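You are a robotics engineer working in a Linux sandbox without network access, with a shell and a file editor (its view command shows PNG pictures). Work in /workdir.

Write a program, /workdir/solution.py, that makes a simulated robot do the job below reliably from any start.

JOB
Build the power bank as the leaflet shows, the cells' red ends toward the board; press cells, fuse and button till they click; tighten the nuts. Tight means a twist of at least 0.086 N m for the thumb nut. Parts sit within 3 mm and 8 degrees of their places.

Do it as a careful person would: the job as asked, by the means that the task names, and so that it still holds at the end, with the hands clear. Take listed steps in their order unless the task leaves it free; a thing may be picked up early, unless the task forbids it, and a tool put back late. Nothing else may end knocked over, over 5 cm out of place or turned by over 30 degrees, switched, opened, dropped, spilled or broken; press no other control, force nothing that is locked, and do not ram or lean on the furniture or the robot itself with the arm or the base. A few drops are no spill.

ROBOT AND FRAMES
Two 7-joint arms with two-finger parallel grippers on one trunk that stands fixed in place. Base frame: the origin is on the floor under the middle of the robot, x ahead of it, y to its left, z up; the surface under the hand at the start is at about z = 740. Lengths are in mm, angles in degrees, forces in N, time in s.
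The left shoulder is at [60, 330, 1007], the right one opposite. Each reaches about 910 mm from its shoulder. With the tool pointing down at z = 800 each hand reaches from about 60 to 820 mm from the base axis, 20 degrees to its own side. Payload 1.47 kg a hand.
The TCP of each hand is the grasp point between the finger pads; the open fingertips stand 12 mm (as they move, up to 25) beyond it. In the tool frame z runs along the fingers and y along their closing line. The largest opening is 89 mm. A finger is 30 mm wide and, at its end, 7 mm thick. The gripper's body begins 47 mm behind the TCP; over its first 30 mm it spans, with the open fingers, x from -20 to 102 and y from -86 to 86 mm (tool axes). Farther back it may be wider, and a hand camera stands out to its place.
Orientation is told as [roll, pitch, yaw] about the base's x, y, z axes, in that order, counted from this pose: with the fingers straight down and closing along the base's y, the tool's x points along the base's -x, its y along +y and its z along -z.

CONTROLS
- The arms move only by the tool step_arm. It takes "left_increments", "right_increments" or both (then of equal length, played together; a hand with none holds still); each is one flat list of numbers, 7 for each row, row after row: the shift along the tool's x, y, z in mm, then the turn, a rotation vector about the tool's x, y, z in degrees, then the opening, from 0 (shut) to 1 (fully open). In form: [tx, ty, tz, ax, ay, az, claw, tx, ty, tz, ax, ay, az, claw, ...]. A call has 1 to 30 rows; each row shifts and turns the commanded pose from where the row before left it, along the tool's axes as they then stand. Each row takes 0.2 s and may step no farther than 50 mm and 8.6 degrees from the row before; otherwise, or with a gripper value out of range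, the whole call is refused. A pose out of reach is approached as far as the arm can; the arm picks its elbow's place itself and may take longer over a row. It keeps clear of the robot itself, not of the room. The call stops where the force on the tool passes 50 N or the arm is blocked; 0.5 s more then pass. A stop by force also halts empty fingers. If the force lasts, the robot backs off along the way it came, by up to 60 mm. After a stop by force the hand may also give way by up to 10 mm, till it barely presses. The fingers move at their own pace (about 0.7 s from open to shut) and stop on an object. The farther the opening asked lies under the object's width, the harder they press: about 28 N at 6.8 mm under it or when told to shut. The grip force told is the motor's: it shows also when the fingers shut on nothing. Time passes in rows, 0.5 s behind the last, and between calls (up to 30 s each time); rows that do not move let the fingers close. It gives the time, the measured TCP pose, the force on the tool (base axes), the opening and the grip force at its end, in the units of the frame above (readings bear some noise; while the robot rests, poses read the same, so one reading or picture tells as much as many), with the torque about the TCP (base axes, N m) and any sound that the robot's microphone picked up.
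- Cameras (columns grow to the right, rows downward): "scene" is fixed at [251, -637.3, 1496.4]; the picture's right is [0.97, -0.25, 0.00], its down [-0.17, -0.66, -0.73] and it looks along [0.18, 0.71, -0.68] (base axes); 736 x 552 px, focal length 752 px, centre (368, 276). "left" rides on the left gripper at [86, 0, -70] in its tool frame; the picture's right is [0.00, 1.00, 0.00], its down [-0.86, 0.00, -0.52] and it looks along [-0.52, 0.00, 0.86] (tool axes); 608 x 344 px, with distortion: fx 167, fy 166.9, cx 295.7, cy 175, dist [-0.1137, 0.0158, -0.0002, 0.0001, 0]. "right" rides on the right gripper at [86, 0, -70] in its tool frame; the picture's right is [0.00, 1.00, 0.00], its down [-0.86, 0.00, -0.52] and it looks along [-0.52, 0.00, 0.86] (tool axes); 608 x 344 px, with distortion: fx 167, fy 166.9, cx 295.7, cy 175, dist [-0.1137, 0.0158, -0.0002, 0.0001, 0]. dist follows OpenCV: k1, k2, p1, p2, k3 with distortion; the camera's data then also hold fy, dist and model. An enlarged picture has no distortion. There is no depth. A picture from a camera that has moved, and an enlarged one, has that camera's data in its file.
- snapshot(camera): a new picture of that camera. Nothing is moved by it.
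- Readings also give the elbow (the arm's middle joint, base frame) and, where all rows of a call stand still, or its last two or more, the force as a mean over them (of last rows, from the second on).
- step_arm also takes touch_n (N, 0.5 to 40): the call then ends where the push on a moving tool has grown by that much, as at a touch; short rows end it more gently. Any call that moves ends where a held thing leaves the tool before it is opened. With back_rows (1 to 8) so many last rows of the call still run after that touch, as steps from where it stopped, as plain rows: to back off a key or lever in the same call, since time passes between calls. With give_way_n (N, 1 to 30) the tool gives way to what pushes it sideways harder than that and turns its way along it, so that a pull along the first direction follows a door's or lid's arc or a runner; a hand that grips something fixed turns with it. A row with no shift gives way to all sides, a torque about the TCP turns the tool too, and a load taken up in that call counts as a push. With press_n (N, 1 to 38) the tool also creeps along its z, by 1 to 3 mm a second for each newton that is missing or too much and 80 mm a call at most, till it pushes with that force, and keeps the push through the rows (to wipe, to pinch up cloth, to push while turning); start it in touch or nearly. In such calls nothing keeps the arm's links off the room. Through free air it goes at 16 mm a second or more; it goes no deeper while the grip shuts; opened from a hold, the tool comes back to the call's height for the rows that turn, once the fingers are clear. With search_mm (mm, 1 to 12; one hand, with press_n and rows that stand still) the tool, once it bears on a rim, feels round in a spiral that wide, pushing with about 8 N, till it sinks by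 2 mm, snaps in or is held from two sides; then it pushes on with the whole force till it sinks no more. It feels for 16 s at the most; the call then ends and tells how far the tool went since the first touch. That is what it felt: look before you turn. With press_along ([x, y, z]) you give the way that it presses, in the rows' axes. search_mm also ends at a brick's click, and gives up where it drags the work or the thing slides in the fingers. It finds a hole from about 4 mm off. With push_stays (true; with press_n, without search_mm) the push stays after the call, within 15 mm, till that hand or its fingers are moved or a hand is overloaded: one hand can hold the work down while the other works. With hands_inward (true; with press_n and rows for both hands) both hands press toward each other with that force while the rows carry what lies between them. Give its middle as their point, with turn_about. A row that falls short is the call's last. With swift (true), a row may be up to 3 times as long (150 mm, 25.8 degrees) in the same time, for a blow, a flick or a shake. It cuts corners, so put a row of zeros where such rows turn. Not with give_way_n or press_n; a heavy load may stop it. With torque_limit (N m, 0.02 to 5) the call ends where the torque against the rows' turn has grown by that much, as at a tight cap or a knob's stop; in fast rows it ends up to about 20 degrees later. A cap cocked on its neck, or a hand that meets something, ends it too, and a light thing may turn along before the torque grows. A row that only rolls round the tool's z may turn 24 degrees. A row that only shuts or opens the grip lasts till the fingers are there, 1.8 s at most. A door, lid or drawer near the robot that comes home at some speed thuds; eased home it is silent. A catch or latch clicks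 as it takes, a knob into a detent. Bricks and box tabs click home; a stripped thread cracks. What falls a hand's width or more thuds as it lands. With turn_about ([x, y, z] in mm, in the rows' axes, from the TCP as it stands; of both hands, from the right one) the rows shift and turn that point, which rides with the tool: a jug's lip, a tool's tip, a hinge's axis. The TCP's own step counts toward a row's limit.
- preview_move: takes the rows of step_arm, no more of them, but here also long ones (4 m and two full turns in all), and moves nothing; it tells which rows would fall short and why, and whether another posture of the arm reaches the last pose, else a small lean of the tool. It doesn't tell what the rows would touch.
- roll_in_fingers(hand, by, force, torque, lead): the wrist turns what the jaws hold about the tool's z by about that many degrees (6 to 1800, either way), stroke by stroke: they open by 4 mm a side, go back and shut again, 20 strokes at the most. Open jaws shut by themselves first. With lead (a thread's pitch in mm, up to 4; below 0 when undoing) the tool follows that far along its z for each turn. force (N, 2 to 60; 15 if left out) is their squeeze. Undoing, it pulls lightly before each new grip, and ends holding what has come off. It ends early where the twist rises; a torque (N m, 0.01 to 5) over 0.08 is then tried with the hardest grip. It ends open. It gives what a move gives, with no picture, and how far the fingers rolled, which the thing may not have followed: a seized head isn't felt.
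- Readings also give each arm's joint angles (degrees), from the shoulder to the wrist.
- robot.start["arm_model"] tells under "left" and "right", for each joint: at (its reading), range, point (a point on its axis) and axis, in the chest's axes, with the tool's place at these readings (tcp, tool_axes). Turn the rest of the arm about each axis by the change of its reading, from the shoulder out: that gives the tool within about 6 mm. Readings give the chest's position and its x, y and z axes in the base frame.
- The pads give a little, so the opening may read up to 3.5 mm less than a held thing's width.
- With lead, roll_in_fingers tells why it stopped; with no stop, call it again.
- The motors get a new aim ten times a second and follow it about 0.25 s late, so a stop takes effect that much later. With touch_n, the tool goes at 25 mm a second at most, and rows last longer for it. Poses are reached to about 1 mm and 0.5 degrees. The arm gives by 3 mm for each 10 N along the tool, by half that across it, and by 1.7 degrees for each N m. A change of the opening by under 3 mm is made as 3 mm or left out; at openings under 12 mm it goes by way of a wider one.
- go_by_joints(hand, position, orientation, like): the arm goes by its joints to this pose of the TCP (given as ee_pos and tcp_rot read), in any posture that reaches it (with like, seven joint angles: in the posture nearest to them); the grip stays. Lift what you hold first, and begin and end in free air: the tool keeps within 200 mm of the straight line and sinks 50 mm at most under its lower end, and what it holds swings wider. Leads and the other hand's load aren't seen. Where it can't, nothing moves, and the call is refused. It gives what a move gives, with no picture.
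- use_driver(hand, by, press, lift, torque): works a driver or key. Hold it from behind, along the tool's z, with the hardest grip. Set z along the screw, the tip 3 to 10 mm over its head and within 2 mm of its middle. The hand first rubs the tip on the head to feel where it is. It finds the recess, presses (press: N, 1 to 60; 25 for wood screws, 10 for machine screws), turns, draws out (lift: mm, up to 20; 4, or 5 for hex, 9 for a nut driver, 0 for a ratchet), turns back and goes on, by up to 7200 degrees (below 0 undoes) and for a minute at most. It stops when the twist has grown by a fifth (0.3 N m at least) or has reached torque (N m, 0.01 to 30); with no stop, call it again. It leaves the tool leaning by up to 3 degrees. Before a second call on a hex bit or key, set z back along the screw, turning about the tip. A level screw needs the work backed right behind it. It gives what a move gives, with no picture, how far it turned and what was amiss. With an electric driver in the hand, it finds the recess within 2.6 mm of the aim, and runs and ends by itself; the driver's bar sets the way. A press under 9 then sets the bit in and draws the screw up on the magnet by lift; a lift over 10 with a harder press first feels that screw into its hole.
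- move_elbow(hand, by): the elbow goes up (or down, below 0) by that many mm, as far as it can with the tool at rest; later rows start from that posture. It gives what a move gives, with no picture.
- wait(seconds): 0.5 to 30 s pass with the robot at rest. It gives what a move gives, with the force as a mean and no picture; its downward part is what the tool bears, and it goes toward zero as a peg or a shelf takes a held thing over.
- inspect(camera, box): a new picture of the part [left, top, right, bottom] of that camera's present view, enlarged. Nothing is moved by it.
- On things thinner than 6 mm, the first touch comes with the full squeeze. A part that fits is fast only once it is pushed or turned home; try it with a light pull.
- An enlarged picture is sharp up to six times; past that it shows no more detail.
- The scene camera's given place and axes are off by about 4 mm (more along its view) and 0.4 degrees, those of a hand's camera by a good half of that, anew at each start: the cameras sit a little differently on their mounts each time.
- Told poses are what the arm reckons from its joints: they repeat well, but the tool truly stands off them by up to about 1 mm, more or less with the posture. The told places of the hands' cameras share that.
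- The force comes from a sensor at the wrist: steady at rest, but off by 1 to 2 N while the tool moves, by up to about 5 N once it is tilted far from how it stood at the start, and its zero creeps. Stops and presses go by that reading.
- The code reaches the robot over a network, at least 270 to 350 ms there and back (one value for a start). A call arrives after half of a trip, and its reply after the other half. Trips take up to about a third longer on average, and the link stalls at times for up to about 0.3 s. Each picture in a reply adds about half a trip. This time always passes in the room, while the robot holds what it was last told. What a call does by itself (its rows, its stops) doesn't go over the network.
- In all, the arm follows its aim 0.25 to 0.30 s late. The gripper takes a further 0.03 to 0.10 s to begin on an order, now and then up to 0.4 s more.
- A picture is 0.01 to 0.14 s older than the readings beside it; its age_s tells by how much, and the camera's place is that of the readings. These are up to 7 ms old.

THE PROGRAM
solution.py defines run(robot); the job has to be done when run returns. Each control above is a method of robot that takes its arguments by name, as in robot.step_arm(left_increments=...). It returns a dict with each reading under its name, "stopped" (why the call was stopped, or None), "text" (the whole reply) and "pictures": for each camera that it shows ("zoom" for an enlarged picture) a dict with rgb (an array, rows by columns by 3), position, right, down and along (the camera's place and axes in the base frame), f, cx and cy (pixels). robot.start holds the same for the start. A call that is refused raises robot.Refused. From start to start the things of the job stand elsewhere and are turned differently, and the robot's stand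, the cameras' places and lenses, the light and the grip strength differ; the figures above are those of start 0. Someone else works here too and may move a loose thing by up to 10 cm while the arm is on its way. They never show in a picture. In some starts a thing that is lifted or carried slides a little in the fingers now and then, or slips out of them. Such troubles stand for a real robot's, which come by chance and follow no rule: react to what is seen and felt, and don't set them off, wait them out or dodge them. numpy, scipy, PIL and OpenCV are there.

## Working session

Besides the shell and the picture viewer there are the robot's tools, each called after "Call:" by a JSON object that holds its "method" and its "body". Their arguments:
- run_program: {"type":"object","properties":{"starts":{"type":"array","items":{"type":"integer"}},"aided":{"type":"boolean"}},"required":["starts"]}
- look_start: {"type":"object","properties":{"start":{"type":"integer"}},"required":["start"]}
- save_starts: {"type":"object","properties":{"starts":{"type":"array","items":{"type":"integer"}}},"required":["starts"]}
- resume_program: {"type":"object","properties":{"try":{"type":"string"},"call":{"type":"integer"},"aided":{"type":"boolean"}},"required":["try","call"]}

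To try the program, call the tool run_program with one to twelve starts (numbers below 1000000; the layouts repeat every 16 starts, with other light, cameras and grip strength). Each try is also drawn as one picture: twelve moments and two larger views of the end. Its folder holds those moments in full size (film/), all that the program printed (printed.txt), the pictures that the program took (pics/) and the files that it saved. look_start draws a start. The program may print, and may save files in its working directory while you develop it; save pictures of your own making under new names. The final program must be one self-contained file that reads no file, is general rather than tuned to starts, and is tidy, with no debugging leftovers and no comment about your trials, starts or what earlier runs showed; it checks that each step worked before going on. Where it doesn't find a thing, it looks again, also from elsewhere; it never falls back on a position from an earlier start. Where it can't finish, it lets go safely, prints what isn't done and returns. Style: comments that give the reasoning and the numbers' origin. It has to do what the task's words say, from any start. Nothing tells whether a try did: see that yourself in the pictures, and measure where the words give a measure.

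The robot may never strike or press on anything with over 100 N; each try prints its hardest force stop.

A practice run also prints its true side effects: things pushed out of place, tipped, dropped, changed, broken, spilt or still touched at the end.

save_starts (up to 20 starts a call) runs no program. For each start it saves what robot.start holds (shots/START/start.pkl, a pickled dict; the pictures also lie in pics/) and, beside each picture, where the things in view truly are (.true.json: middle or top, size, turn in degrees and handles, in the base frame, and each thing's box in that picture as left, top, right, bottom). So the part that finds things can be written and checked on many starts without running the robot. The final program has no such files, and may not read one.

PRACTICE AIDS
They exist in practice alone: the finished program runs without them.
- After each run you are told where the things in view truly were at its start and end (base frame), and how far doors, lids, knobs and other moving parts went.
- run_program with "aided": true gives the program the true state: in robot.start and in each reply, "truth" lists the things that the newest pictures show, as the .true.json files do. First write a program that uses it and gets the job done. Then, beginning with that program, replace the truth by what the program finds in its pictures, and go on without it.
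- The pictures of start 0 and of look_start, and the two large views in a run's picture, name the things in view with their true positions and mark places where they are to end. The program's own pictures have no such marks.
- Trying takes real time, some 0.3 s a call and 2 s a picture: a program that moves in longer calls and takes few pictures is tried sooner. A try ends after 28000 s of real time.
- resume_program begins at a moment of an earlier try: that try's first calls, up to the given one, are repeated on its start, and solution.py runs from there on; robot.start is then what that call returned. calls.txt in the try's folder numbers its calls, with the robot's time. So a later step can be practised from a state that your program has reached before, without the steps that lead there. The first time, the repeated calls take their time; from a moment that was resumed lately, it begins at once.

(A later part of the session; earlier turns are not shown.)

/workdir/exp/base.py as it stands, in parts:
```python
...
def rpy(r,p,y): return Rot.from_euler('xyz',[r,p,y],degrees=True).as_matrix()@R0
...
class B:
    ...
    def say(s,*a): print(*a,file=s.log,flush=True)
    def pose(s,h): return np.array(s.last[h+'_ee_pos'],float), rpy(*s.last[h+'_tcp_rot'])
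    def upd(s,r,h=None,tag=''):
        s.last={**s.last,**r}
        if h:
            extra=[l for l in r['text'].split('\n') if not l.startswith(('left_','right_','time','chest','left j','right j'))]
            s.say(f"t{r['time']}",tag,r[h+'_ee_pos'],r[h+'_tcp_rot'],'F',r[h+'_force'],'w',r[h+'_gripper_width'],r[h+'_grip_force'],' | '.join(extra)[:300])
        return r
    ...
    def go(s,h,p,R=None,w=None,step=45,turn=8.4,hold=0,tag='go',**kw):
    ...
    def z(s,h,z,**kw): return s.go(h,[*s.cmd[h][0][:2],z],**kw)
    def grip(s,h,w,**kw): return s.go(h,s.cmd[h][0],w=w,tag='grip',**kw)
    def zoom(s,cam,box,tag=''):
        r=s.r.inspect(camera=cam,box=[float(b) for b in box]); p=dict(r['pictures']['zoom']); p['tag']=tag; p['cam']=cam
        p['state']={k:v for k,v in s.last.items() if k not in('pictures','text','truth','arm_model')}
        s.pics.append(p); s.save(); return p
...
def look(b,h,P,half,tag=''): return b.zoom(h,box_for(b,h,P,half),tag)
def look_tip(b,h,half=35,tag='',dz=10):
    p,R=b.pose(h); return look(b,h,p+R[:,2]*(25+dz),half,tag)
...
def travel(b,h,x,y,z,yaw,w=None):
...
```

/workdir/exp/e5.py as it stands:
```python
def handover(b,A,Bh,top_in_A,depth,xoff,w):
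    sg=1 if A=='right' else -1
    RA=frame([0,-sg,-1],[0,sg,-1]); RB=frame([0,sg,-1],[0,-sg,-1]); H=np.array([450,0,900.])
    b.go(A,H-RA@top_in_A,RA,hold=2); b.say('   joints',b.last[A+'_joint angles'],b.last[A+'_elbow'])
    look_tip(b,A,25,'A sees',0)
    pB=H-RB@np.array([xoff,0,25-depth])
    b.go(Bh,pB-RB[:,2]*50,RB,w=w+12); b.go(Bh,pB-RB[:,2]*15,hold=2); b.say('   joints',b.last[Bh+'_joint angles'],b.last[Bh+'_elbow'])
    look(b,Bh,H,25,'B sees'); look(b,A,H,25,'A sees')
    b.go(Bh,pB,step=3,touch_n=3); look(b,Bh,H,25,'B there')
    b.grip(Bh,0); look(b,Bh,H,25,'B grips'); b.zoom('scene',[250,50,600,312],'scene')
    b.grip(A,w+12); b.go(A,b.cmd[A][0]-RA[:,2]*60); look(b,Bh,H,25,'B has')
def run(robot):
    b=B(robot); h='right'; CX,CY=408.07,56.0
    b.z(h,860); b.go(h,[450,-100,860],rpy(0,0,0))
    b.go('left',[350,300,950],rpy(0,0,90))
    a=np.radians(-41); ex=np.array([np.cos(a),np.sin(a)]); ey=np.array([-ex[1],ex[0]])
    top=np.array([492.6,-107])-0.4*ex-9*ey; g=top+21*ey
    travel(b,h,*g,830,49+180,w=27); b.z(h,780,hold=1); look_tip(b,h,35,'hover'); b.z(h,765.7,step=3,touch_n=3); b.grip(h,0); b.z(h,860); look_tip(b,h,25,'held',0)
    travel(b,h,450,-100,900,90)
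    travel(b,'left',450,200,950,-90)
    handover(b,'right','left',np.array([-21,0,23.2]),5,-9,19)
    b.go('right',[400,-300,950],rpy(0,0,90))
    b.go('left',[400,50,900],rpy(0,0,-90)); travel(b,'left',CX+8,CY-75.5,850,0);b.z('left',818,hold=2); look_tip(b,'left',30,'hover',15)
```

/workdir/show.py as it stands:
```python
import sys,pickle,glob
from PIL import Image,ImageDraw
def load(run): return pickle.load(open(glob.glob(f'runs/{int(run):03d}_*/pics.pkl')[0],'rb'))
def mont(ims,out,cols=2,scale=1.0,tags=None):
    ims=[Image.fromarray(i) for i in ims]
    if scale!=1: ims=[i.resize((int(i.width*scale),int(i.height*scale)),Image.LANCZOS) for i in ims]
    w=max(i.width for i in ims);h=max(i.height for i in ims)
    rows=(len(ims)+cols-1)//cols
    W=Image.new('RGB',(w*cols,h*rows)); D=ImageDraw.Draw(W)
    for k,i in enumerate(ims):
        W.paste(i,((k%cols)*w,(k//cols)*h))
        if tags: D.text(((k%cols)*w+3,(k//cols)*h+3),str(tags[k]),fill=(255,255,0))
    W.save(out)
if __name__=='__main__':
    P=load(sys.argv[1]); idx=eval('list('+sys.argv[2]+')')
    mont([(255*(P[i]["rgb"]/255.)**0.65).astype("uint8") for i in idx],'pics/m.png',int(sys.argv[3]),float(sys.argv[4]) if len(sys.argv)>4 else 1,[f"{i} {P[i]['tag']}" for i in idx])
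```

Call:
{"method": "resume_program", "body": {"try": "runs/007_start0", "call": 142}}

```text
start 0: the program ran to its end; ended at 255 s after 31 calls; force stops 1, the hardest at 64 N; side effects: pb fuse is still touched; picture: runs/008_start0/film.png
truly, at the start (base frame, mm): contact plate middle [278.0, 135.0, 755.0], turned -90.0 degrees; contact plate middle [278.0, 95.0, 755.0], turned -90.0 degrees; contact plate middle [278.0, 55.0, 755.0], turned -90.0 degrees; cell clamp middle [468.0, 178.0, 744.0], turned 154.0 degrees; cell clamp middle [498.0, -167.0, 744.0], turned 146.0 degrees; circuit board middle [386.0, -135.0, 750.0], turned -142.0 degrees; clear cover middle [523.0, 55.0, 756.0], turned -90.0 degrees; blue cell middle [610.0, 182.0, 749.0], turned -16.0 degrees; blue cell middle [385.0, 272.0, 754.0], turned 108.0 degrees; blue cell middle [224.0, 212.0, 749.0], turned 52.0 degrees; blue cell middle [308.0, 184.0, 749.0], turned -11.0 degrees; orange fuse middle [493.0, -107.0, 743.0], turned -41.0 degrees; red button cap middle [345.0, 64.0, 747.0], turned 132.0 degrees; thumb nut middle [320.0, -108.0, 745.0], turned 75.0 degrees; thumb nut middle [264.0, -138.0, 745.0], turned -120.0 degrees; thumb nut middle [262.0, -61.0, 745.0], turned -178.0 degrees
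truly, at the end (base frame, mm): contact plate middle [408.0, 150.0, 762.0], turned -90.0 degrees; contact plate middle [408.0, 80.0, 762.0], turned -90.0 degrees; contact plate middle [408.0, 10.0, 762.0], turned -90.0 degrees; cell clamp middle [468.0, 178.0, 744.0], turned 154.0 degrees; cell clamp middle [498.0, -168.0, 744.0], turned 146.0 degrees; circuit board middle [408.0, -19.0, 764.0], turned -90.0 degrees; clear cover middle [523.0, 55.0, 756.0], turned -90.0 degrees; blue cell middle [397.0, 46.0, 759.0], turned -91.0 degrees; blue cell middle [420.0, 114.0, 759.0], turned -90.0 degrees; blue cell middle [397.0, 114.0, 759.0], turned -90.0 degrees; blue cell middle [419.0, 45.0, 759.0], turned -90.0 degrees; orange fuse middle [425.0, -19.0, 789.0], turned -90.0 degrees; red button cap middle [345.0, 64.0, 747.0], turned 132.0 degrees; thumb nut middle [320.0, -108.0, 745.0], turned 75.0 degrees; thumb nut middle [264.0, -138.0, 745.0], turned -120.0 degrees; thumb nut middle [262.0, -61.0, 745.0], turned -178.0 degrees
```

```bash
cd /workdir; d=$(ls -d runs/* | tail -1); tail -2 runs/007_start0/calls.txt; cut -c1-260 $d/log.txt | sed 's/stops so far: 2, the hardest at 62 N//'; python3 show.py 8 "range(10)" 4 0.8
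```

```text
141 209.2 s step_arm
142 209.5 s inspect
t210.7 go [491.2, -19.4, 859.0] [0.0, -0.1, -0.1] F [-0.3, 0.1, 0.2] w 88.1 0.0 stops so far: 1, the hardest at 64 N
t212.9 go [451.0, -101.3, 861.6] [0.0, -0.1, -0.1] F [-0.2, 0.0, -0.1] w 88.1 0.0 stops so far: 1, the hardest at 64 N
t215.2 go [349.2, 300.9, 950.0] [0.0, 0.0, 90.0] F [0.0, 0.1, 0.3] w 22.1 0.1 stops so far: 1, the hardest at 64 N
t217.6 travel [501.4, -98.3, 831.5] [0.0, -0.2, -131.3] F [-0.3, 0.3, 0.7] w 26.9 0.0 stops so far: 1, the hardest at 64 N
   joints [24.9, 16.1, 3.0, 120.5, -1.4, 43.6, -20.0] [178.2, -272.1, 1274.0]
t219.0 go [500.9, -98.5, 781.2] [0.1, -0.2, -131.2] F [-0.3, -0.2, 0.1] w 26.9 0.1 stops so far: 1, the hardest at 64 N
t221.3 go [501.0, -98.8, 766.5] [0.1, -0.2, -131.2] F [-0.2, 0.2, 0.1] w 26.9 0.0 stops so far: 1, the hardest at 64 N
t222.5 grip [501.1, -98.7, 766.8] [0.1, -0.2, -131.2] F [-0.2, 0.2, 0.5] w 18.7 27.6 stops so far: 1, the hardest at 64 N
t224.0 go [500.5, -99.0, 861.4] [0.1, -0.2, -131.2] F [0.0, 0.0, 0.1] w 18.7 28.0 stops so far: 1, the hardest at 64 N
t226.8 travel [450.4, -101.2, 901.5] [-0.1, 0.4, 90.2] F [0.0, 0.0, 0.9] w 18.7 27.5 stops so far: 1, the hardest at 64 N
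   joints [39.3, 1.5, -8.8, 126.7, -0.2, 52.0, 120.4] [111.1, -299.0, 1298.9]
t230.1 travel [449.7, 201.0, 950.5] [-0.2, 0.0, -89.8] F [0.5, 0.0, 0.1] w 22.1 0.1 stops so far: 1, the hardest at 64 N
   joints [87.8, -24.2, -63.3, 129.5, -23.9, 64.2, 128.0] [102.9, 429.9, 1284.0]
t232.5 go [451.0, -32.5, 902.1] [0.0, -44.9, 89.8] F [-0.6, -0.1, 0.1] w 18.7 27.6 stops so far: 1, the hardest at 64 N
   joints [35.3, 2.3, -10.8, 134.6, 67.6, 44.4, 63.2] [116.9, -302.1, 1298.0]
t235.0 go [449.7, 56.2, 943.7] [0.0, -44.9, -90.2] F [-0.2, -0.2, 0.5] w 30.9 0.1 stops so far: 1, the hardest at 64 N
t236.4 go [449.1, 32.1, 918.5] [0.1, -45.0, -90.2] F [-0.4, -0.1, 0.4] w 30.9 0.1 stops so far: 1, the hardest at 64 N
   joints [116.1, -44.7, -88.9, 139.9, -8.0, 22.2, 116.6] [197.0, 491.1, 1216.0]
t239.1 go [450.1, 21.1, 908.8] [0.1, -45.0, -90.2] F [-0.3, 0.2, 0.4] w 30.9 0.0 stops so far: 1, the hardest at 64 N
t240.8 grip [450.9, 21.6, 908.9] [0.3, -45.0, -90.2] F [2.1, 0.1, 0.6] w 18.7 27.5 stops so far: 1, the hardest at 64 N
t242.9 grip [451.1, -32.4, 902.1] [0.1, -44.9, 90.0] F [-0.3, -0.2, 0.1] w 30.9 0.0 stops so far: 1, the hardest at 64 N
t244.3 go [451.2, -74.5, 945.3] [0.1, -44.9, 90.0] F [-0.2, 0.2, 0.2] w 30.9 0.1 stops so far: 1, the hardest at 64 N
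t246.8 go [400.8, -300.8, 951.8] [-0.3, 0.0, 89.7] F [-0.1, -0.3, -0.1] w 30.9 0.1 stops so far: 1, the hardest at 64 N
t248.9 go [399.8, 50.6, 900.4] [0.1, 0.0, -89.7] F [0.0, -0.1, 0.1] w 18.7 28.0 stops so far: 1, the hardest at 64 N
t252.5 travel [415.4, -18.3, 850.4] [-0.1, 0.0, -0.2] F [0.5, -0.1, 0.2] w 18.7 27.4 stops so far: 1, the hardest at 64 N
   joints [154.7, -65.7, -90.2, 114.6, -67.7, 79.9, -92.9] [324.0, 396.9, 1127.9]
t254.0 go [415.8, -18.6, 818.2] [-0.2, 0.0, -0.1] F [0.2, -0.1, 0.2] w 18.7 28.0 stops so far: 1, the hardest at 64 N
```

View /workdir/pics/m.png

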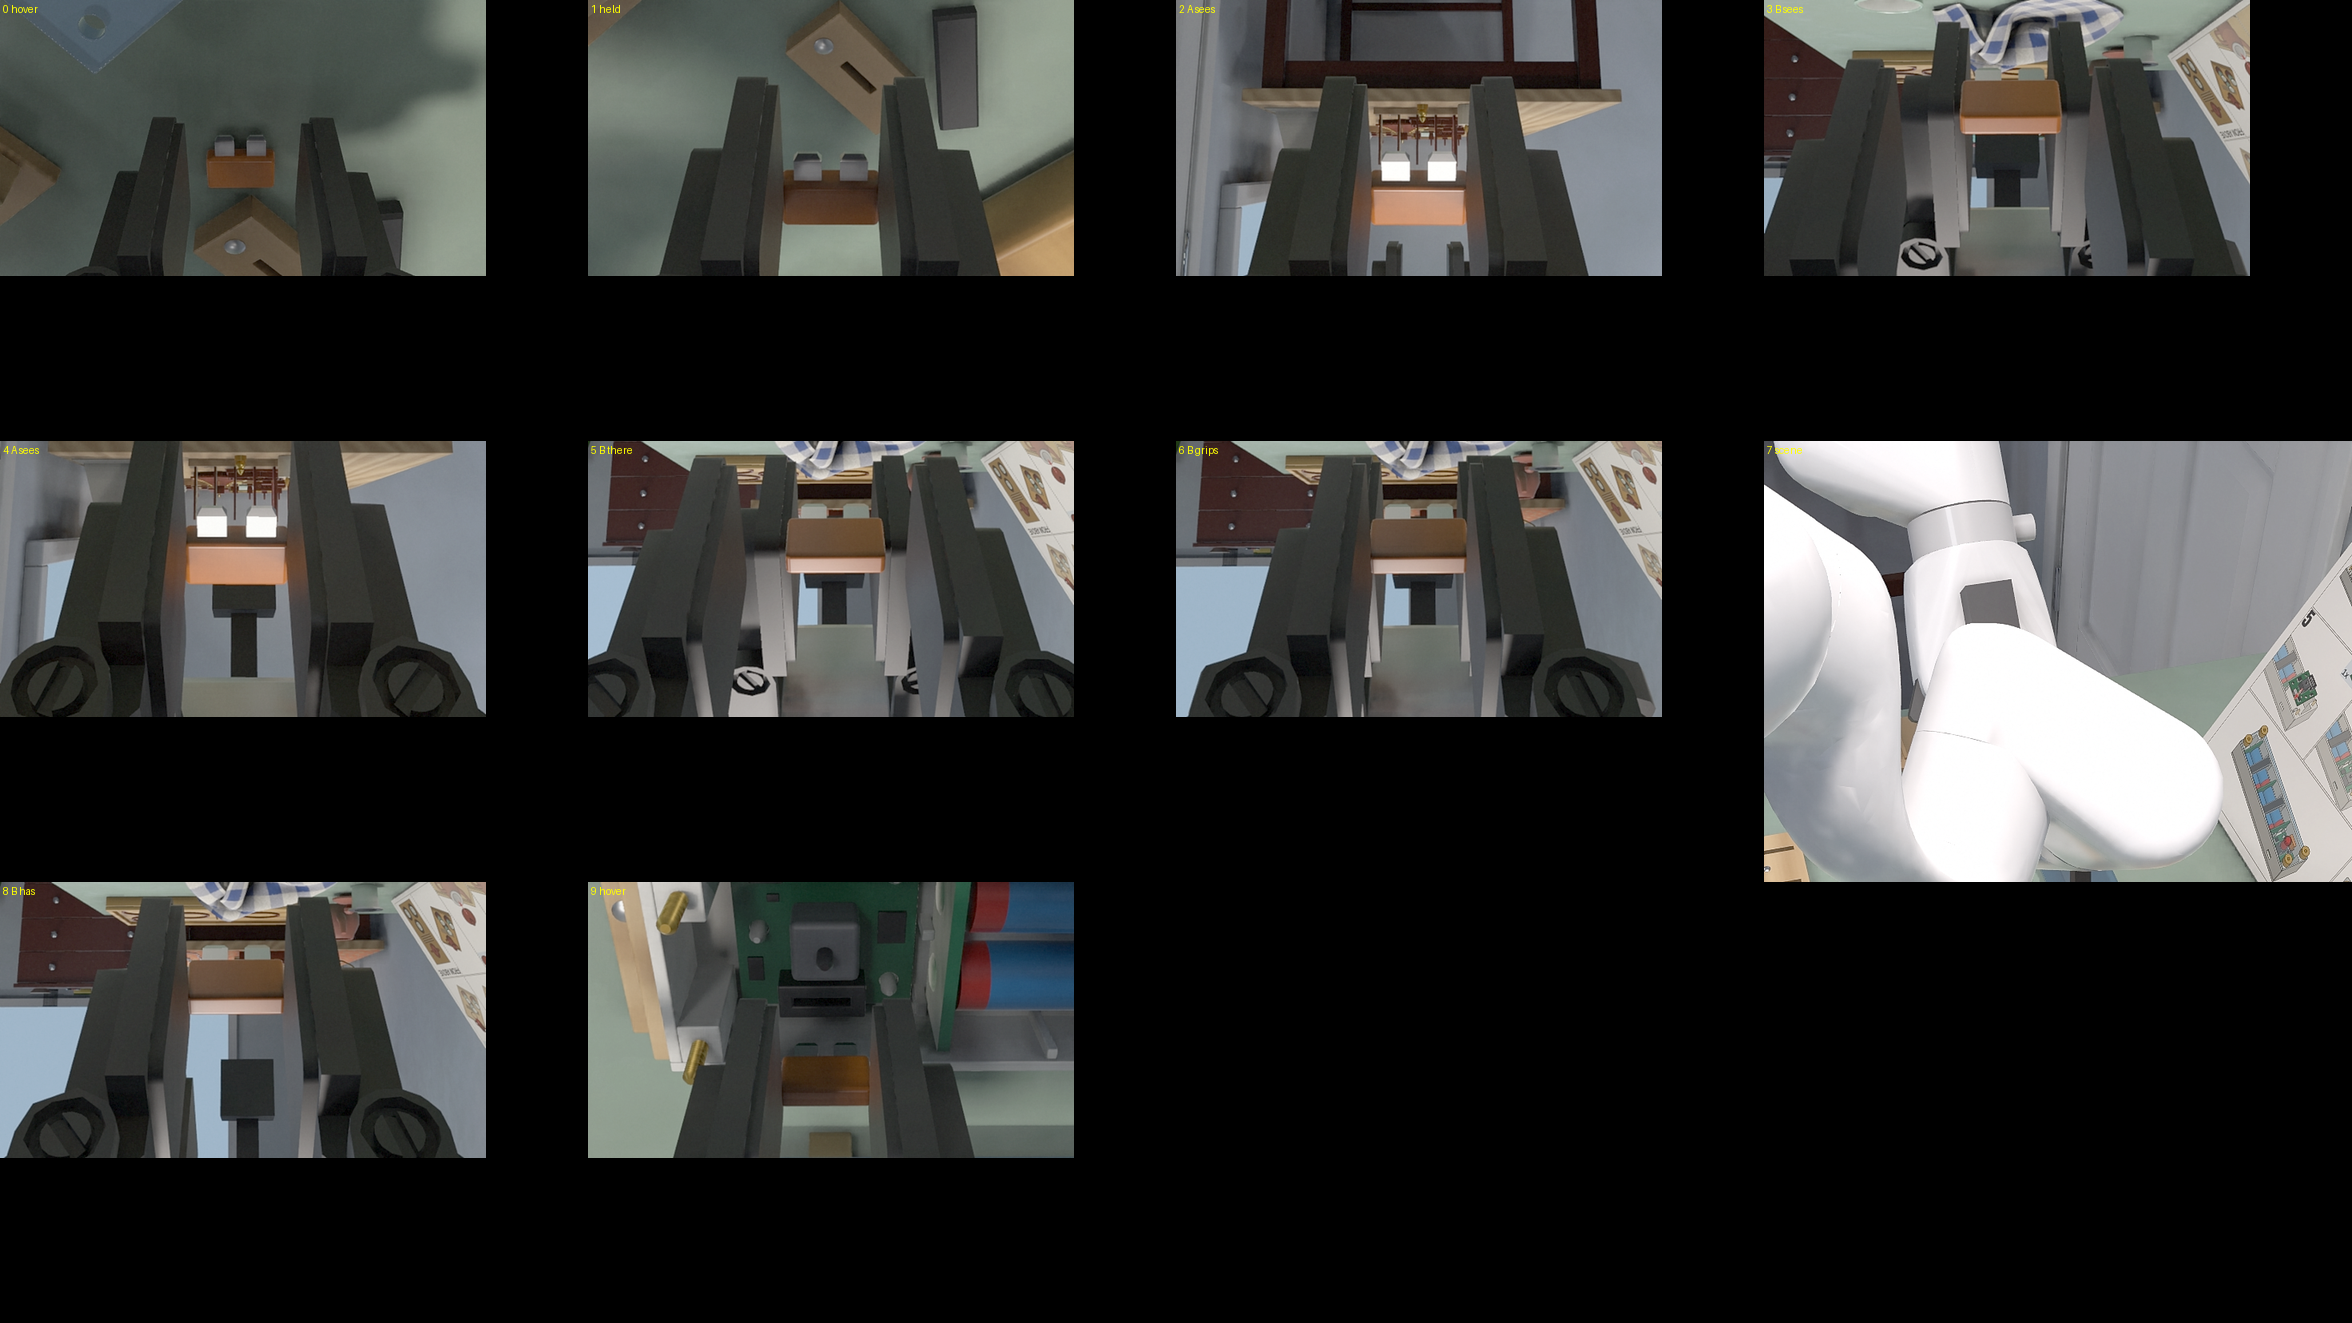

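```bash
cd /workdir; python3 - <<'E'
s=open('exp/e5.py').read()
s=s.replace("    look_tip(b,A,25,'A sees',0)\n","").replace("look(b,Bh,H,25,'B sees'); look(b,A,H,25,'A sees')","look(b,Bh,H,25,'B sees')").replace("; look(b,Bh,H,25,'B there')","").replace("; look(b,Bh,H,25,'B grips'); b.zoom('scene',[250,50,600,312],'scene')","").replace("; look(b,Bh,H,25,'B has')","")
s=s.replace("    b.z(h,860); b.go(h,[450,-100,860],rpy(0,0,0))\n","""    b.z(h,860)
    for cx,cy in ((-11.1,-10.95),(-11.1,58.8)):
        travel(b,h,CX+cx,CY+cy,830,-90,w=0); b.z(h,800,hold=2); b.z(h,790,step=3,touch_n=3)
        for f in (15,22,30): b.go(h,b.cmd[h][0],hold=2,press_n=f,tag=f'press{f}')
        b.z(h,840)
    travel(b,h,450,-100,860,-90)
""").replace(" look_tip(b,h,35,'hover');","").replace("; look_tip(b,h,25,'held',0)","")
s+='''
    h='left'; b.go(h,[CX+8,CY-75.5,810],hold=1)
    b.z(h,740+31+25,step=2,touch_n=3); look_tip(b,h,25,'fuse down',5)
    for f in (6,10,15,22): b.go(h,b.cmd[h][0],hold=2,press_n=f,tag=f'press{f}')
    look_tip(b,h,25,'fuse pressed',5)
    b.grip(h,26); b.z(h,860); look(b,h,[CX,CY-74,770],30,'fuse'); travel(b,h,400,300,950,-90)
    h='right'; ey=np.array([-0.743,-0.669]); c=np.array([344.5,64])+0.8*ey
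    travel(b,h,*(c+9*ey),850,222,w=22); b.z(h,785); b.z(h,768,step=3,touch_n=3); b.grip(h,0); b.z(h,830)
    travel(b,h,340,-30,830,90); b.z(h,780); b.z(h,766,step=3,touch_n=2); b.grip(h,22); b.z(h,800)
    # cap centre is 9 toward the camera (-y); its top is at +y
    b.go(h,[340,-30-9+8.2-23.5,800],hold=1); look_tip(b,h,35,'cap hover'); b.z(h,766.5,step=4,touch_n=3); b.grip(h,0); b.z(h,860)
    travel(b,h,450,-100,900,90); travel(b,'left',450,200,950,-90)
    handover(b,'right','left',np.array([-23.5,0,20]),7,0,13)
    b.go('right',[400,-300,950],rpy(0,0,90))
    h='left'; b.go(h,[400,50,900],rpy(0,0,-90)); travel(b,h,CX,CY-74.5,850,0);b.z(h,818,hold=2); look_tip(b,h,30,'hover',15)
    b.z(h,740+38+25,step=2,touch_n=3); look_tip(b,h,25,'cap down',5)
    for f in (6,10,15,22): b.go(h,b.cmd[h][0],hold=2,press_n=f,tag=f'press{f}')
    b.grip(h,22); b.z(h,860); look(b,h,[CX,CY-74,770],30,'cap'); travel(b,h,400,300,950,-90)
    h='right'
    travel(b,h,522.5,55,850,-90,w=72); b.z(h,790,hold=1); look_tip(b,h,60,'cover'); b.z(h,753+21,step=4,touch_n=3); b.grip(h,0); b.z(h,850)
    travel(b,h,CX-0.5,CY-0.5,850,-90); b.z(h,815,hold=1); look(b,h,[CX,CY+104,790],35,'near end'); look(b,h,[CX,CY-104,790],35,'far end')
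    b.z(h,776+21,step=2,touch_n=4); b.grip(h,70); b.z(h,850); look(b,h,[CX,CY,780],100,'cover on')
    for (x,y),(sx,sy) in (((319.5,-108),(-19.6,-103.8)),):
        travel(b,h,x,y,850,-120,w=28); b.z(h,785); b.z(h,743+25,step=4,touch_n=3); b.grip(h,0); b.z(h,850)
        travel(b,h,CX+sx-.5,CY+sy-.5,850,-120); b.z(h,822,hold=2); look_tip(b,h,30,'nut hover',10)
        b.z(h,785+25,step=2,touch_n=3); look_tip(b,h,25,'nut down',5)
        for k in range(4):
            r=b.upd(robot.roll_in_fingers(hand=h,by=1800,lead=0.7,torque=0.12),h,'roll'); b.say({k:v for k,v in r.items() if not k.startswith(('left','right','text','chest'))}); look_tip(b,h,25,'rolled',5)
            if 'twist' in r['text'] or 'tight' in r['text']: break
        b.cmd[h]=b.pose(h); b.z(h,860)
'''
open('exp/e6.py','w').write(s)
E
sed -i "s/' | '.join(extra)\[:300\]/' | '.join(e.replace('the force on the tool changed by as much as was asked; the commanded pose now lies on the row\\\\'s line, as far along as the tool got','TOUCH') for e in extra if not e.startswith('stops so'))[:500]/" exp/base.py
cat exp/base.py exp/e6.py > solution.py; python3 -c "import solution"
```

```text
(no output)
```

Call:
{"method": "resume_program", "body": {"try": "runs/007_start0", "call": 142}}

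```text
start 0: the program ran to its end; ended at 564 s after 120 calls; force stops 0; side effects: pb nut0 is still touched; picture: runs/009_start0/film.png
truly, at the start (base frame, mm): contact plate middle [278.0, 135.0, 755.0], turned -90.0 degrees; contact plate middle [278.0, 95.0, 755.0], turned -90.0 degrees; contact plate middle [278.0, 55.0, 755.0], turned -90.0 degrees; cell clamp middle [468.0, 178.0, 744.0], turned 154.0 degrees; cell clamp middle [498.0, -167.0, 744.0], turned 146.0 degrees; circuit board middle [386.0, -135.0, 750.0], turned -142.0 degrees; clear cover middle [523.0, 55.0, 756.0], turned -90.0 degrees; blue cell middle [610.0, 182.0, 749.0], turned -16.0 degrees; blue cell middle [385.0, 272.0, 754.0], turned 108.0 degrees; blue cell middle [224.0, 212.0, 749.0], turned 52.0 degrees; blue cell middle [308.0, 184.0, 749.0], turned -11.0 degrees; orange fuse middle [493.0, -107.0, 743.0], turned -41.0 degrees; red button cap middle [345.0, 64.0, 747.0], turned 132.0 degrees; thumb nut middle [320.0, -108.0, 745.0], turned 75.0 degrees; thumb nut middle [264.0, -138.0, 745.0], turned -120.0 degrees; thumb nut middle [262.0, -61.0, 745.0], turned -178.0 degrees
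truly, at the end (base frame, mm): cell clamp middle [468.0, 178.0, 744.0], turned 154.0 degrees; cell clamp middle [498.0, -168.0, 744.0], turned 146.0 degrees; circuit board middle [407.0, -26.0, 803.0], turned -91.0 degrees; clear cover middle [409.0, 51.0, 802.0], turned -91.0 degrees; red button cap middle [409.0, -24.0, 815.0], turned 141.0 degrees; thumb nut middle [388.0, -49.0, 832.0], turned -103.0 degrees; thumb nut middle [262.0, -61.0, 745.0], turned -178.0 degrees; thumb nut middle [218.0, -19.0, 745.0], turned -171.0 degrees; power bank shell middle [408.0, 48.0, 791.0], turned -91.0 degrees; celadon cup middle [360.0, -250.0, 760.0], turned -90.0 degrees; cup stand middle [273.0, -250.0, 746.0], turned -90.0 degrees; celadon cup middle [360.0, -338.0, 760.0], turned -90.0 degrees; square tray middle [526.0, -335.0, 755.0], turned -90.0 degrees; power bank leaflet middle [766.0, -46.0, 873.0], turned -89.0 degrees
```

```bash
cd /workdir; d=$(ls -d runs/* | tail -1); grep -E "press|TOUCH|roll|heard|grip|\{" $d/log.txt | cut -c1-700; python3 - <<'E'
from show import *
P=load(9); mont([(255*(p["rgb"]/255.)**0.65).astype("uint8") for p in P],'pics/m.png',4,0.8,[f"{i} {p['tag']}" for i,p in enumerate(P)])
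E
```

```text
t216.0 go [396.1, 45.7, 793.3] [-0.1, -0.1, -90.0] F [0.1, -0.2, 1.1] w 0.0 22.6 stopped in row 4 (right hand): TOUCH
t217.4 press15 [396.3, 46.0, 793.2] [-0.2, 0.0, -89.9] F [-4.8, -6.0, 16.5] w 0.0 22.9 
t218.9 press22 [396.5, 46.0, 793.1] [-0.4, 0.0, -89.9] F [-6.9, -8.8, 22.8] w 0.0 23.1 
t220.3 press30 [397.2, 46.4, 792.0] [-0.4, 0.0, -89.9] F [-8.1, -10.1, 27.5] w 0.0 22.2 heard: snap
t228.2 press15 [398.8, 114.8, 792.0] [0.3, 0.1, -90.0] F [-3.1, -5.4, 16.1] w 0.0 21.8 heard: snap
t229.7 press22 [398.9, 114.8, 791.9] [0.3, 0.0, -90.0] F [-5.6, -8.8, 23.9] w 0.0 22.1 
t231.1 press30 [399.0, 114.8, 791.8] [0.2, 0.0, -90.0] F [-8.1, -12.2, 30.8] w 0.0 22.0 
t244.2 grip [499.9, -97.5, 766.3] [0.1, 0.0, -131.1] F [0.1, -0.3, 0.7] w 18.7 27.5 
t262.4 grip [450.0, 21.1, 907.9] [0.2, -45.0, -89.8] F [2.3, -0.1, 0.1] w 18.7 27.8 
t263.6 grip [450.4, -30.8, 901.5] [0.0, -45.2, 90.1] F [-0.2, -0.2, 0.6] w 30.9 0.2 
t278.6 go [415.7, -19.1, 801.1] [0.0, -0.1, -0.1] F [0.3, -0.2, 0.7] w 18.7 28.1 stopped in row 7 (left hand): TOUCH
t280.5 press6 [416.4, -19.3, 801.1] [0.0, -0.4, -0.1] F [0.3, -0.5, 5.8] w 18.7 28.1 
t281.9 press10 [417.3, -19.7, 800.6] [-0.1, -0.6, -0.1] F [1.2, -0.1, 10.0] w 18.7 27.7 
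t283.3 press15 [417.2, -20.6, 797.6] [-0.2, -0.7, -0.1] F [0.6, 1.4, 13.5] w 18.7 27.9 
t284.8 press22 [417.4, -21.3, 796.5] [-0.4, -1.0, -0.1] F [0.5, 1.7, 21.3] w 19.0 28.2 
t287.3 grip [417.1, -21.3, 797.2] [-0.4, -1.0, -0.2] F [0.1, -0.2, 0.2] w 25.8 0.0 
t304.6 grip [336.7, 57.3, 769.3] [-0.1, 0.1, -138.0] F [0.3, -0.2, 0.6] w 12.9 27.7 
t312.1 go [339.8, -29.6, 768.1] [0.0, 0.1, 89.9] F [-0.2, 0.0, 0.8] w 12.9 27.8 stopped in row 5 (right hand): TOUCH
t313.4 grip [339.8, -29.6, 768.1] [0.0, 0.1, 89.9] F [0.0, -0.1, 0.5] w 22.1 0.1 
t319.9 grip [339.2, -54.0, 766.1] [-0.1, -0.1, 90.0] F [-0.4, -0.4, 0.3] w 12.9 27.7 
t335.3 grip [450.6, 12.0, 913.5] [-0.2, -44.9, -89.8] F [0.0, 0.3, 0.5] w 12.9 28.3 
t336.5 grip [449.4, -30.6, 897.6] [0.1, -45.1, 90.1] F [-0.3, -0.1, 0.2] w 24.8 0.0 
t351.9 press6 [408.8, -20.1, 803.4] [0.0, 0.2, 0.1] F [-0.6, 1.3, 7.3] w 12.9 27.5 
t353.4 press10 [408.8, -19.9, 802.6] [0.0, 0.2, 0.1] F [-0.8, 2.3, 8.1] w 12.9 27.7 heard: snap
t354.8 press15 [409.2, -20.2, 802.6] [-0.1, 0.2, 0.0] F [-3.7, 3.5, 16.2] w 12.9 27.7 
t356.2 press22 [409.3, -20.4, 802.5] [-0.2, 0.1, 0.1] F [-4.9, 5.1, 22.1] w 12.9 28.6 
t357.9 grip [409.2, -20.4, 802.6] [-0.2, 0.1, 0.1] F [0.3, 0.0, 0.2] w 21.8 0.1 
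t375.0 grip [522.5, 54.9, 774.9] [-0.1, 0.1, -89.9] F [0.1, -0.3, 0.3] w 56.1 27.7 
t383.6 grip [407.5, 55.7, 797.2] [0.2, 0.2, -89.8] F [-0.1, 0.0, 0.5] w 70.0 0.1 
t391.9 grip [319.4, -108.2, 768.1] [0.0, 0.1, -120.0] F [-0.2, -0.2, 0.4] w 15.3 27.8 
t398.1 go [387.9, -48.2, 816.7] [0.1, 0.1, -120.0] F [0.4, -0.8, 0.5] w 15.3 28.7 stopped in row 5 (right hand): TOUCH
t459.1 roll [387.5, -48.8, 815.6] [-0.6, -0.4, 79.5] F [0.4, 0.4, 0.5] w 24.1 0.1 fingers rolled: 1060.0 | strokes: 7
{'stopped': None, 'time': 459.1, 'stops so far': '1, the hardest at 64 N', 'fingers rolled': 1060.0, 'strokes': 7, 'pictures': {}}
t528.1 roll [387.2, -49.7, 813.9] [-0.9, 0.1, 78.9] F [-0.1, -0.4, 0.3] w 24.1 0.0 fingers rolled: 1080.0 | strokes: 7
{'stopped': None, 'time': 528.1, 'stops so far': '1, the hardest at 64 N', 'fingers rolled': 1080.0, 'strokes': 7, 'pictures': {}}
t560.9 roll [387.8, -49.3, 813.0] [0.7, 0.1, -124.8] F [-0.5, 0.3, 0.2] w 24.1 0.1 fingers rolled: 182.0 | strokes: 4 | stopped: the twist at the wrist rose to the torque asked for
{'stopped': 'the twist at the wrist rose to the torque asked for', 'time': 560.9, 'stops so far': '1, the hardest at 64 N', 'fingers rolled': 182.0, 'strokes': 4, 'pictures': {}}
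```

View /workdir/pics/m.png

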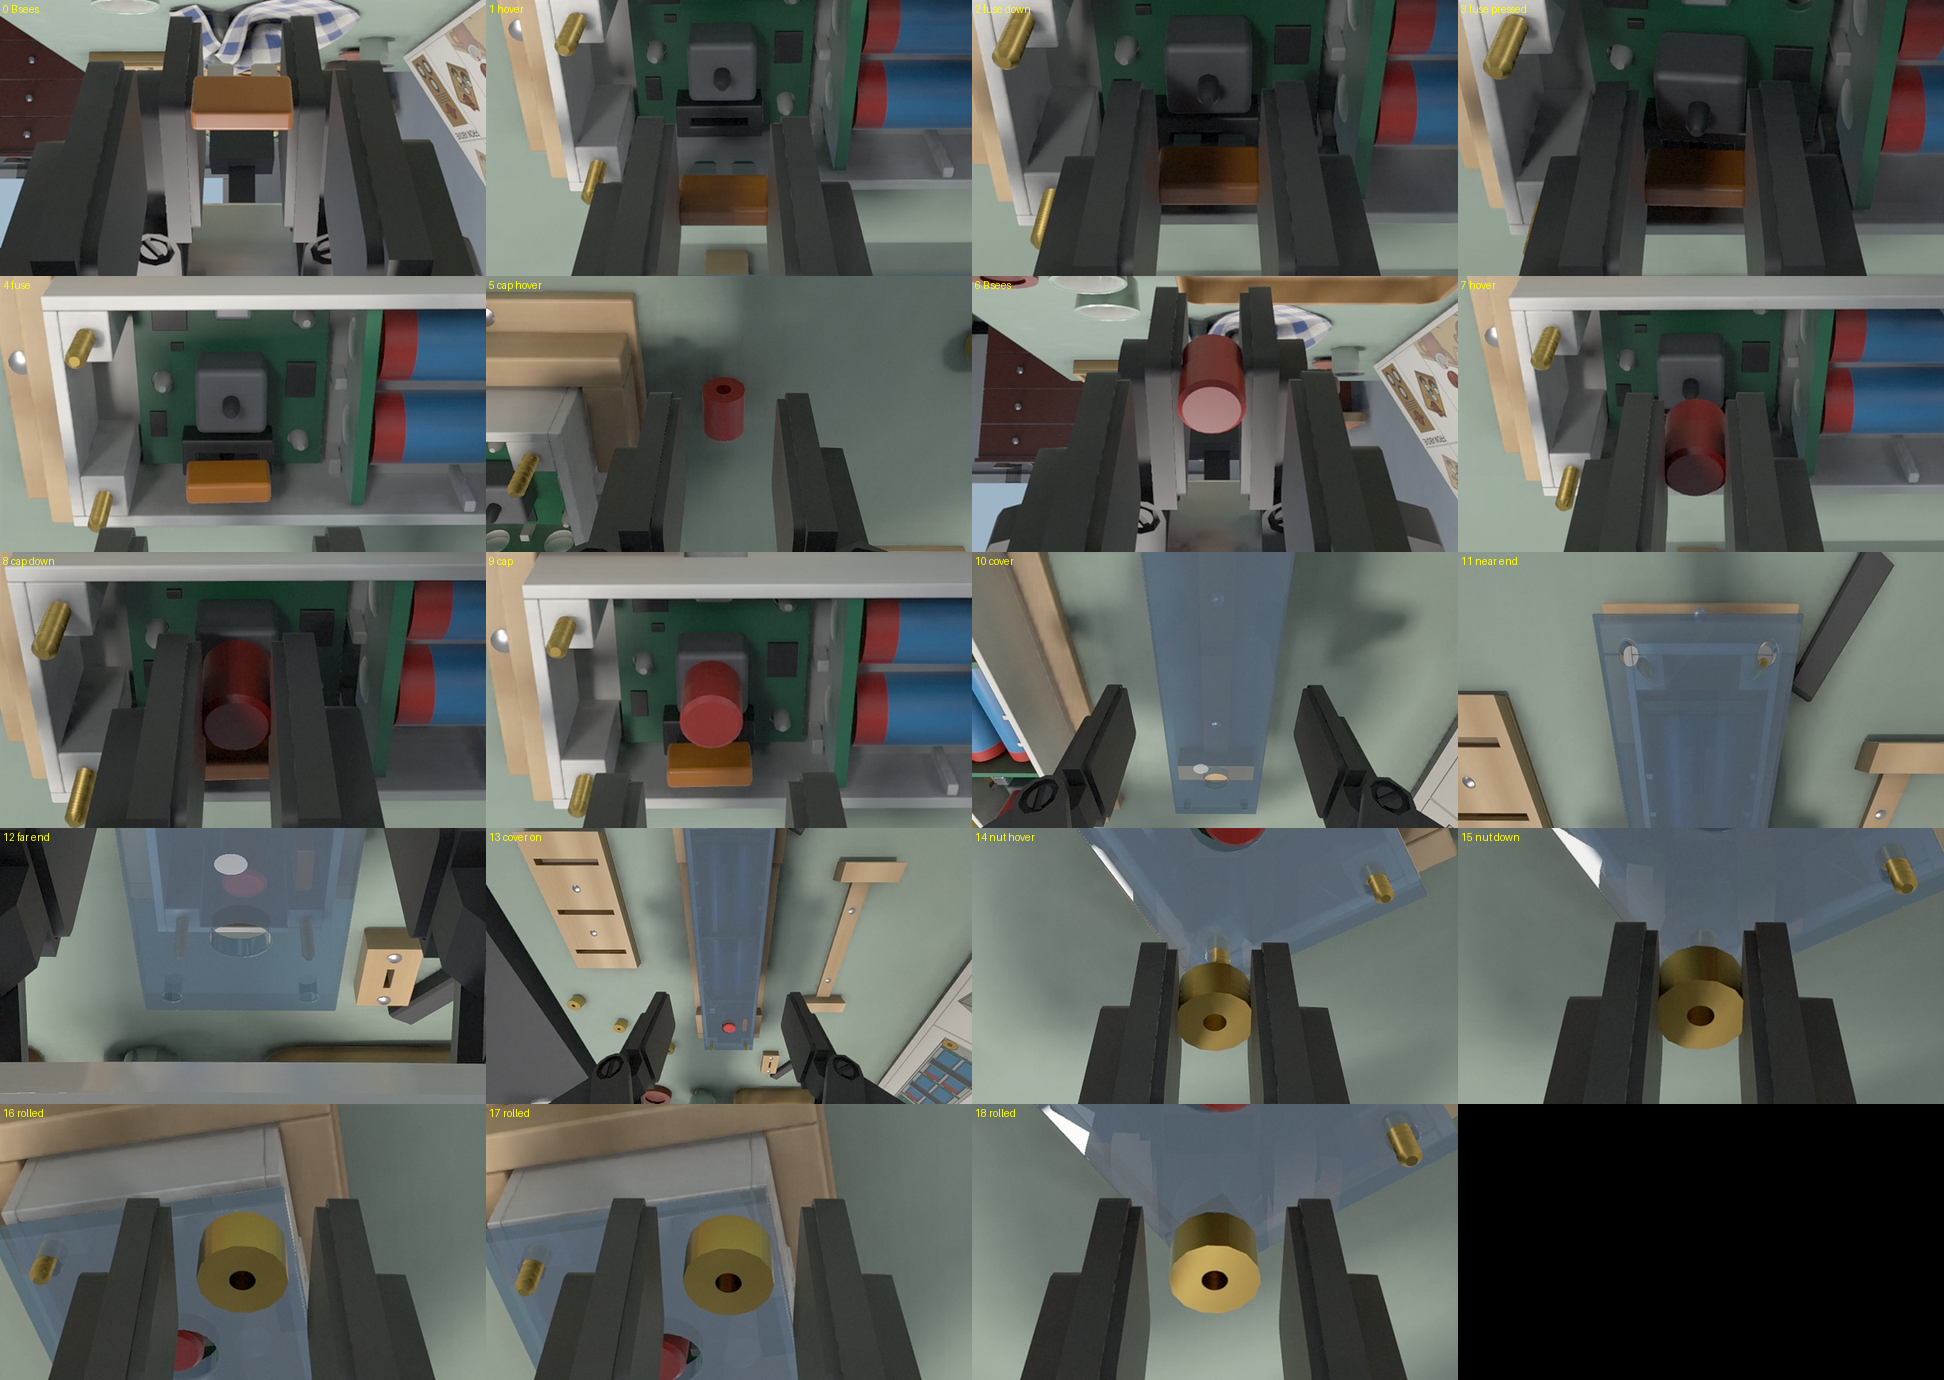

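```bash
cd /workdir; cat > exp/e7.py <<'E'
import json
def both(b,T):
    rows={h:b.rows(h,np.array(p,float),R,45,8.4) for h,(p,R) in T.items()}
    n=max(len(r) for r in rows.values())+7
    for h in rows: rows[h]+=([0.]*6+[b.claw[h]])*((n-len(rows[h]))//7); b.cmd[h]=(np.array(T[h][0],float),T[h][1])
    b.upd(b.r.step_arm(**{h+'_increments':r for h,r in rows.items()}),'left','both'); b.say(b.last['right_ee_pos'],b.last['left_joint angles'],b.last['right_joint angles'])
def run(robot):
    b=B(robot); truth={(t['name'],tuple(t['centre'])):t for t in robot.start['truth']}
    json.dump(list(truth.values()),open('truth.json','w'))
    cov=[t for t in truth.values() if t['name']=='clear cover'][0]['centre']; CX,CY=cov[0]-115.5,cov[1]
    for x in (400,630):
        both(b,{'left':([x,170,1030],rpy(0,0,0)),'right':([x,-170,1030],rpy(0,0,0))})
        for h in ('left','right'): b.zoom(h,[161,18,431,171],'survey')
    park={'left':[330,420,1000],'right':[330,-420,1000]}
    travel(b,'left',*park['left'],120)
    for h,yaws in (('right',(-20,-110,-200,-280)),('left',(20,110,200,280))):
        for yaw,z in zip(yaws,(830,900,830,900)):
            d=np.array([np.cos(np.radians(yaw)),np.sin(np.radians(yaw))])*(0 if z<850 else -20)
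            travel(b,h,CX+d[0],CY+d[1],z+10,yaw); b.z(h,z,hold=1); look(b,h,[CX,CY,760],60,'cal')
        b.zoom(h,[200,170,392,280],'fingers')
        for t in truth.values():
            x,y,z=t['centre']
            if t['name'] in('contact plate','clear cover') or (y>CY+40)!=(h=='left'): continue
            b.z(h,860); travel(b,h,x,y,850,(-90 if h=='right' else 90) if x>CX+130 else (-120 if h=='right' else 120)); b.z(h,830); look(b,h,[x,y,z],45,t['name'])
        b.z(h,900); travel(b,h,*park[h],-120 if h=='right' else 120)
E
cat exp/base.py exp/e7.py > solution.py; python3 -c "import solution"
```

```text
(no output)
```

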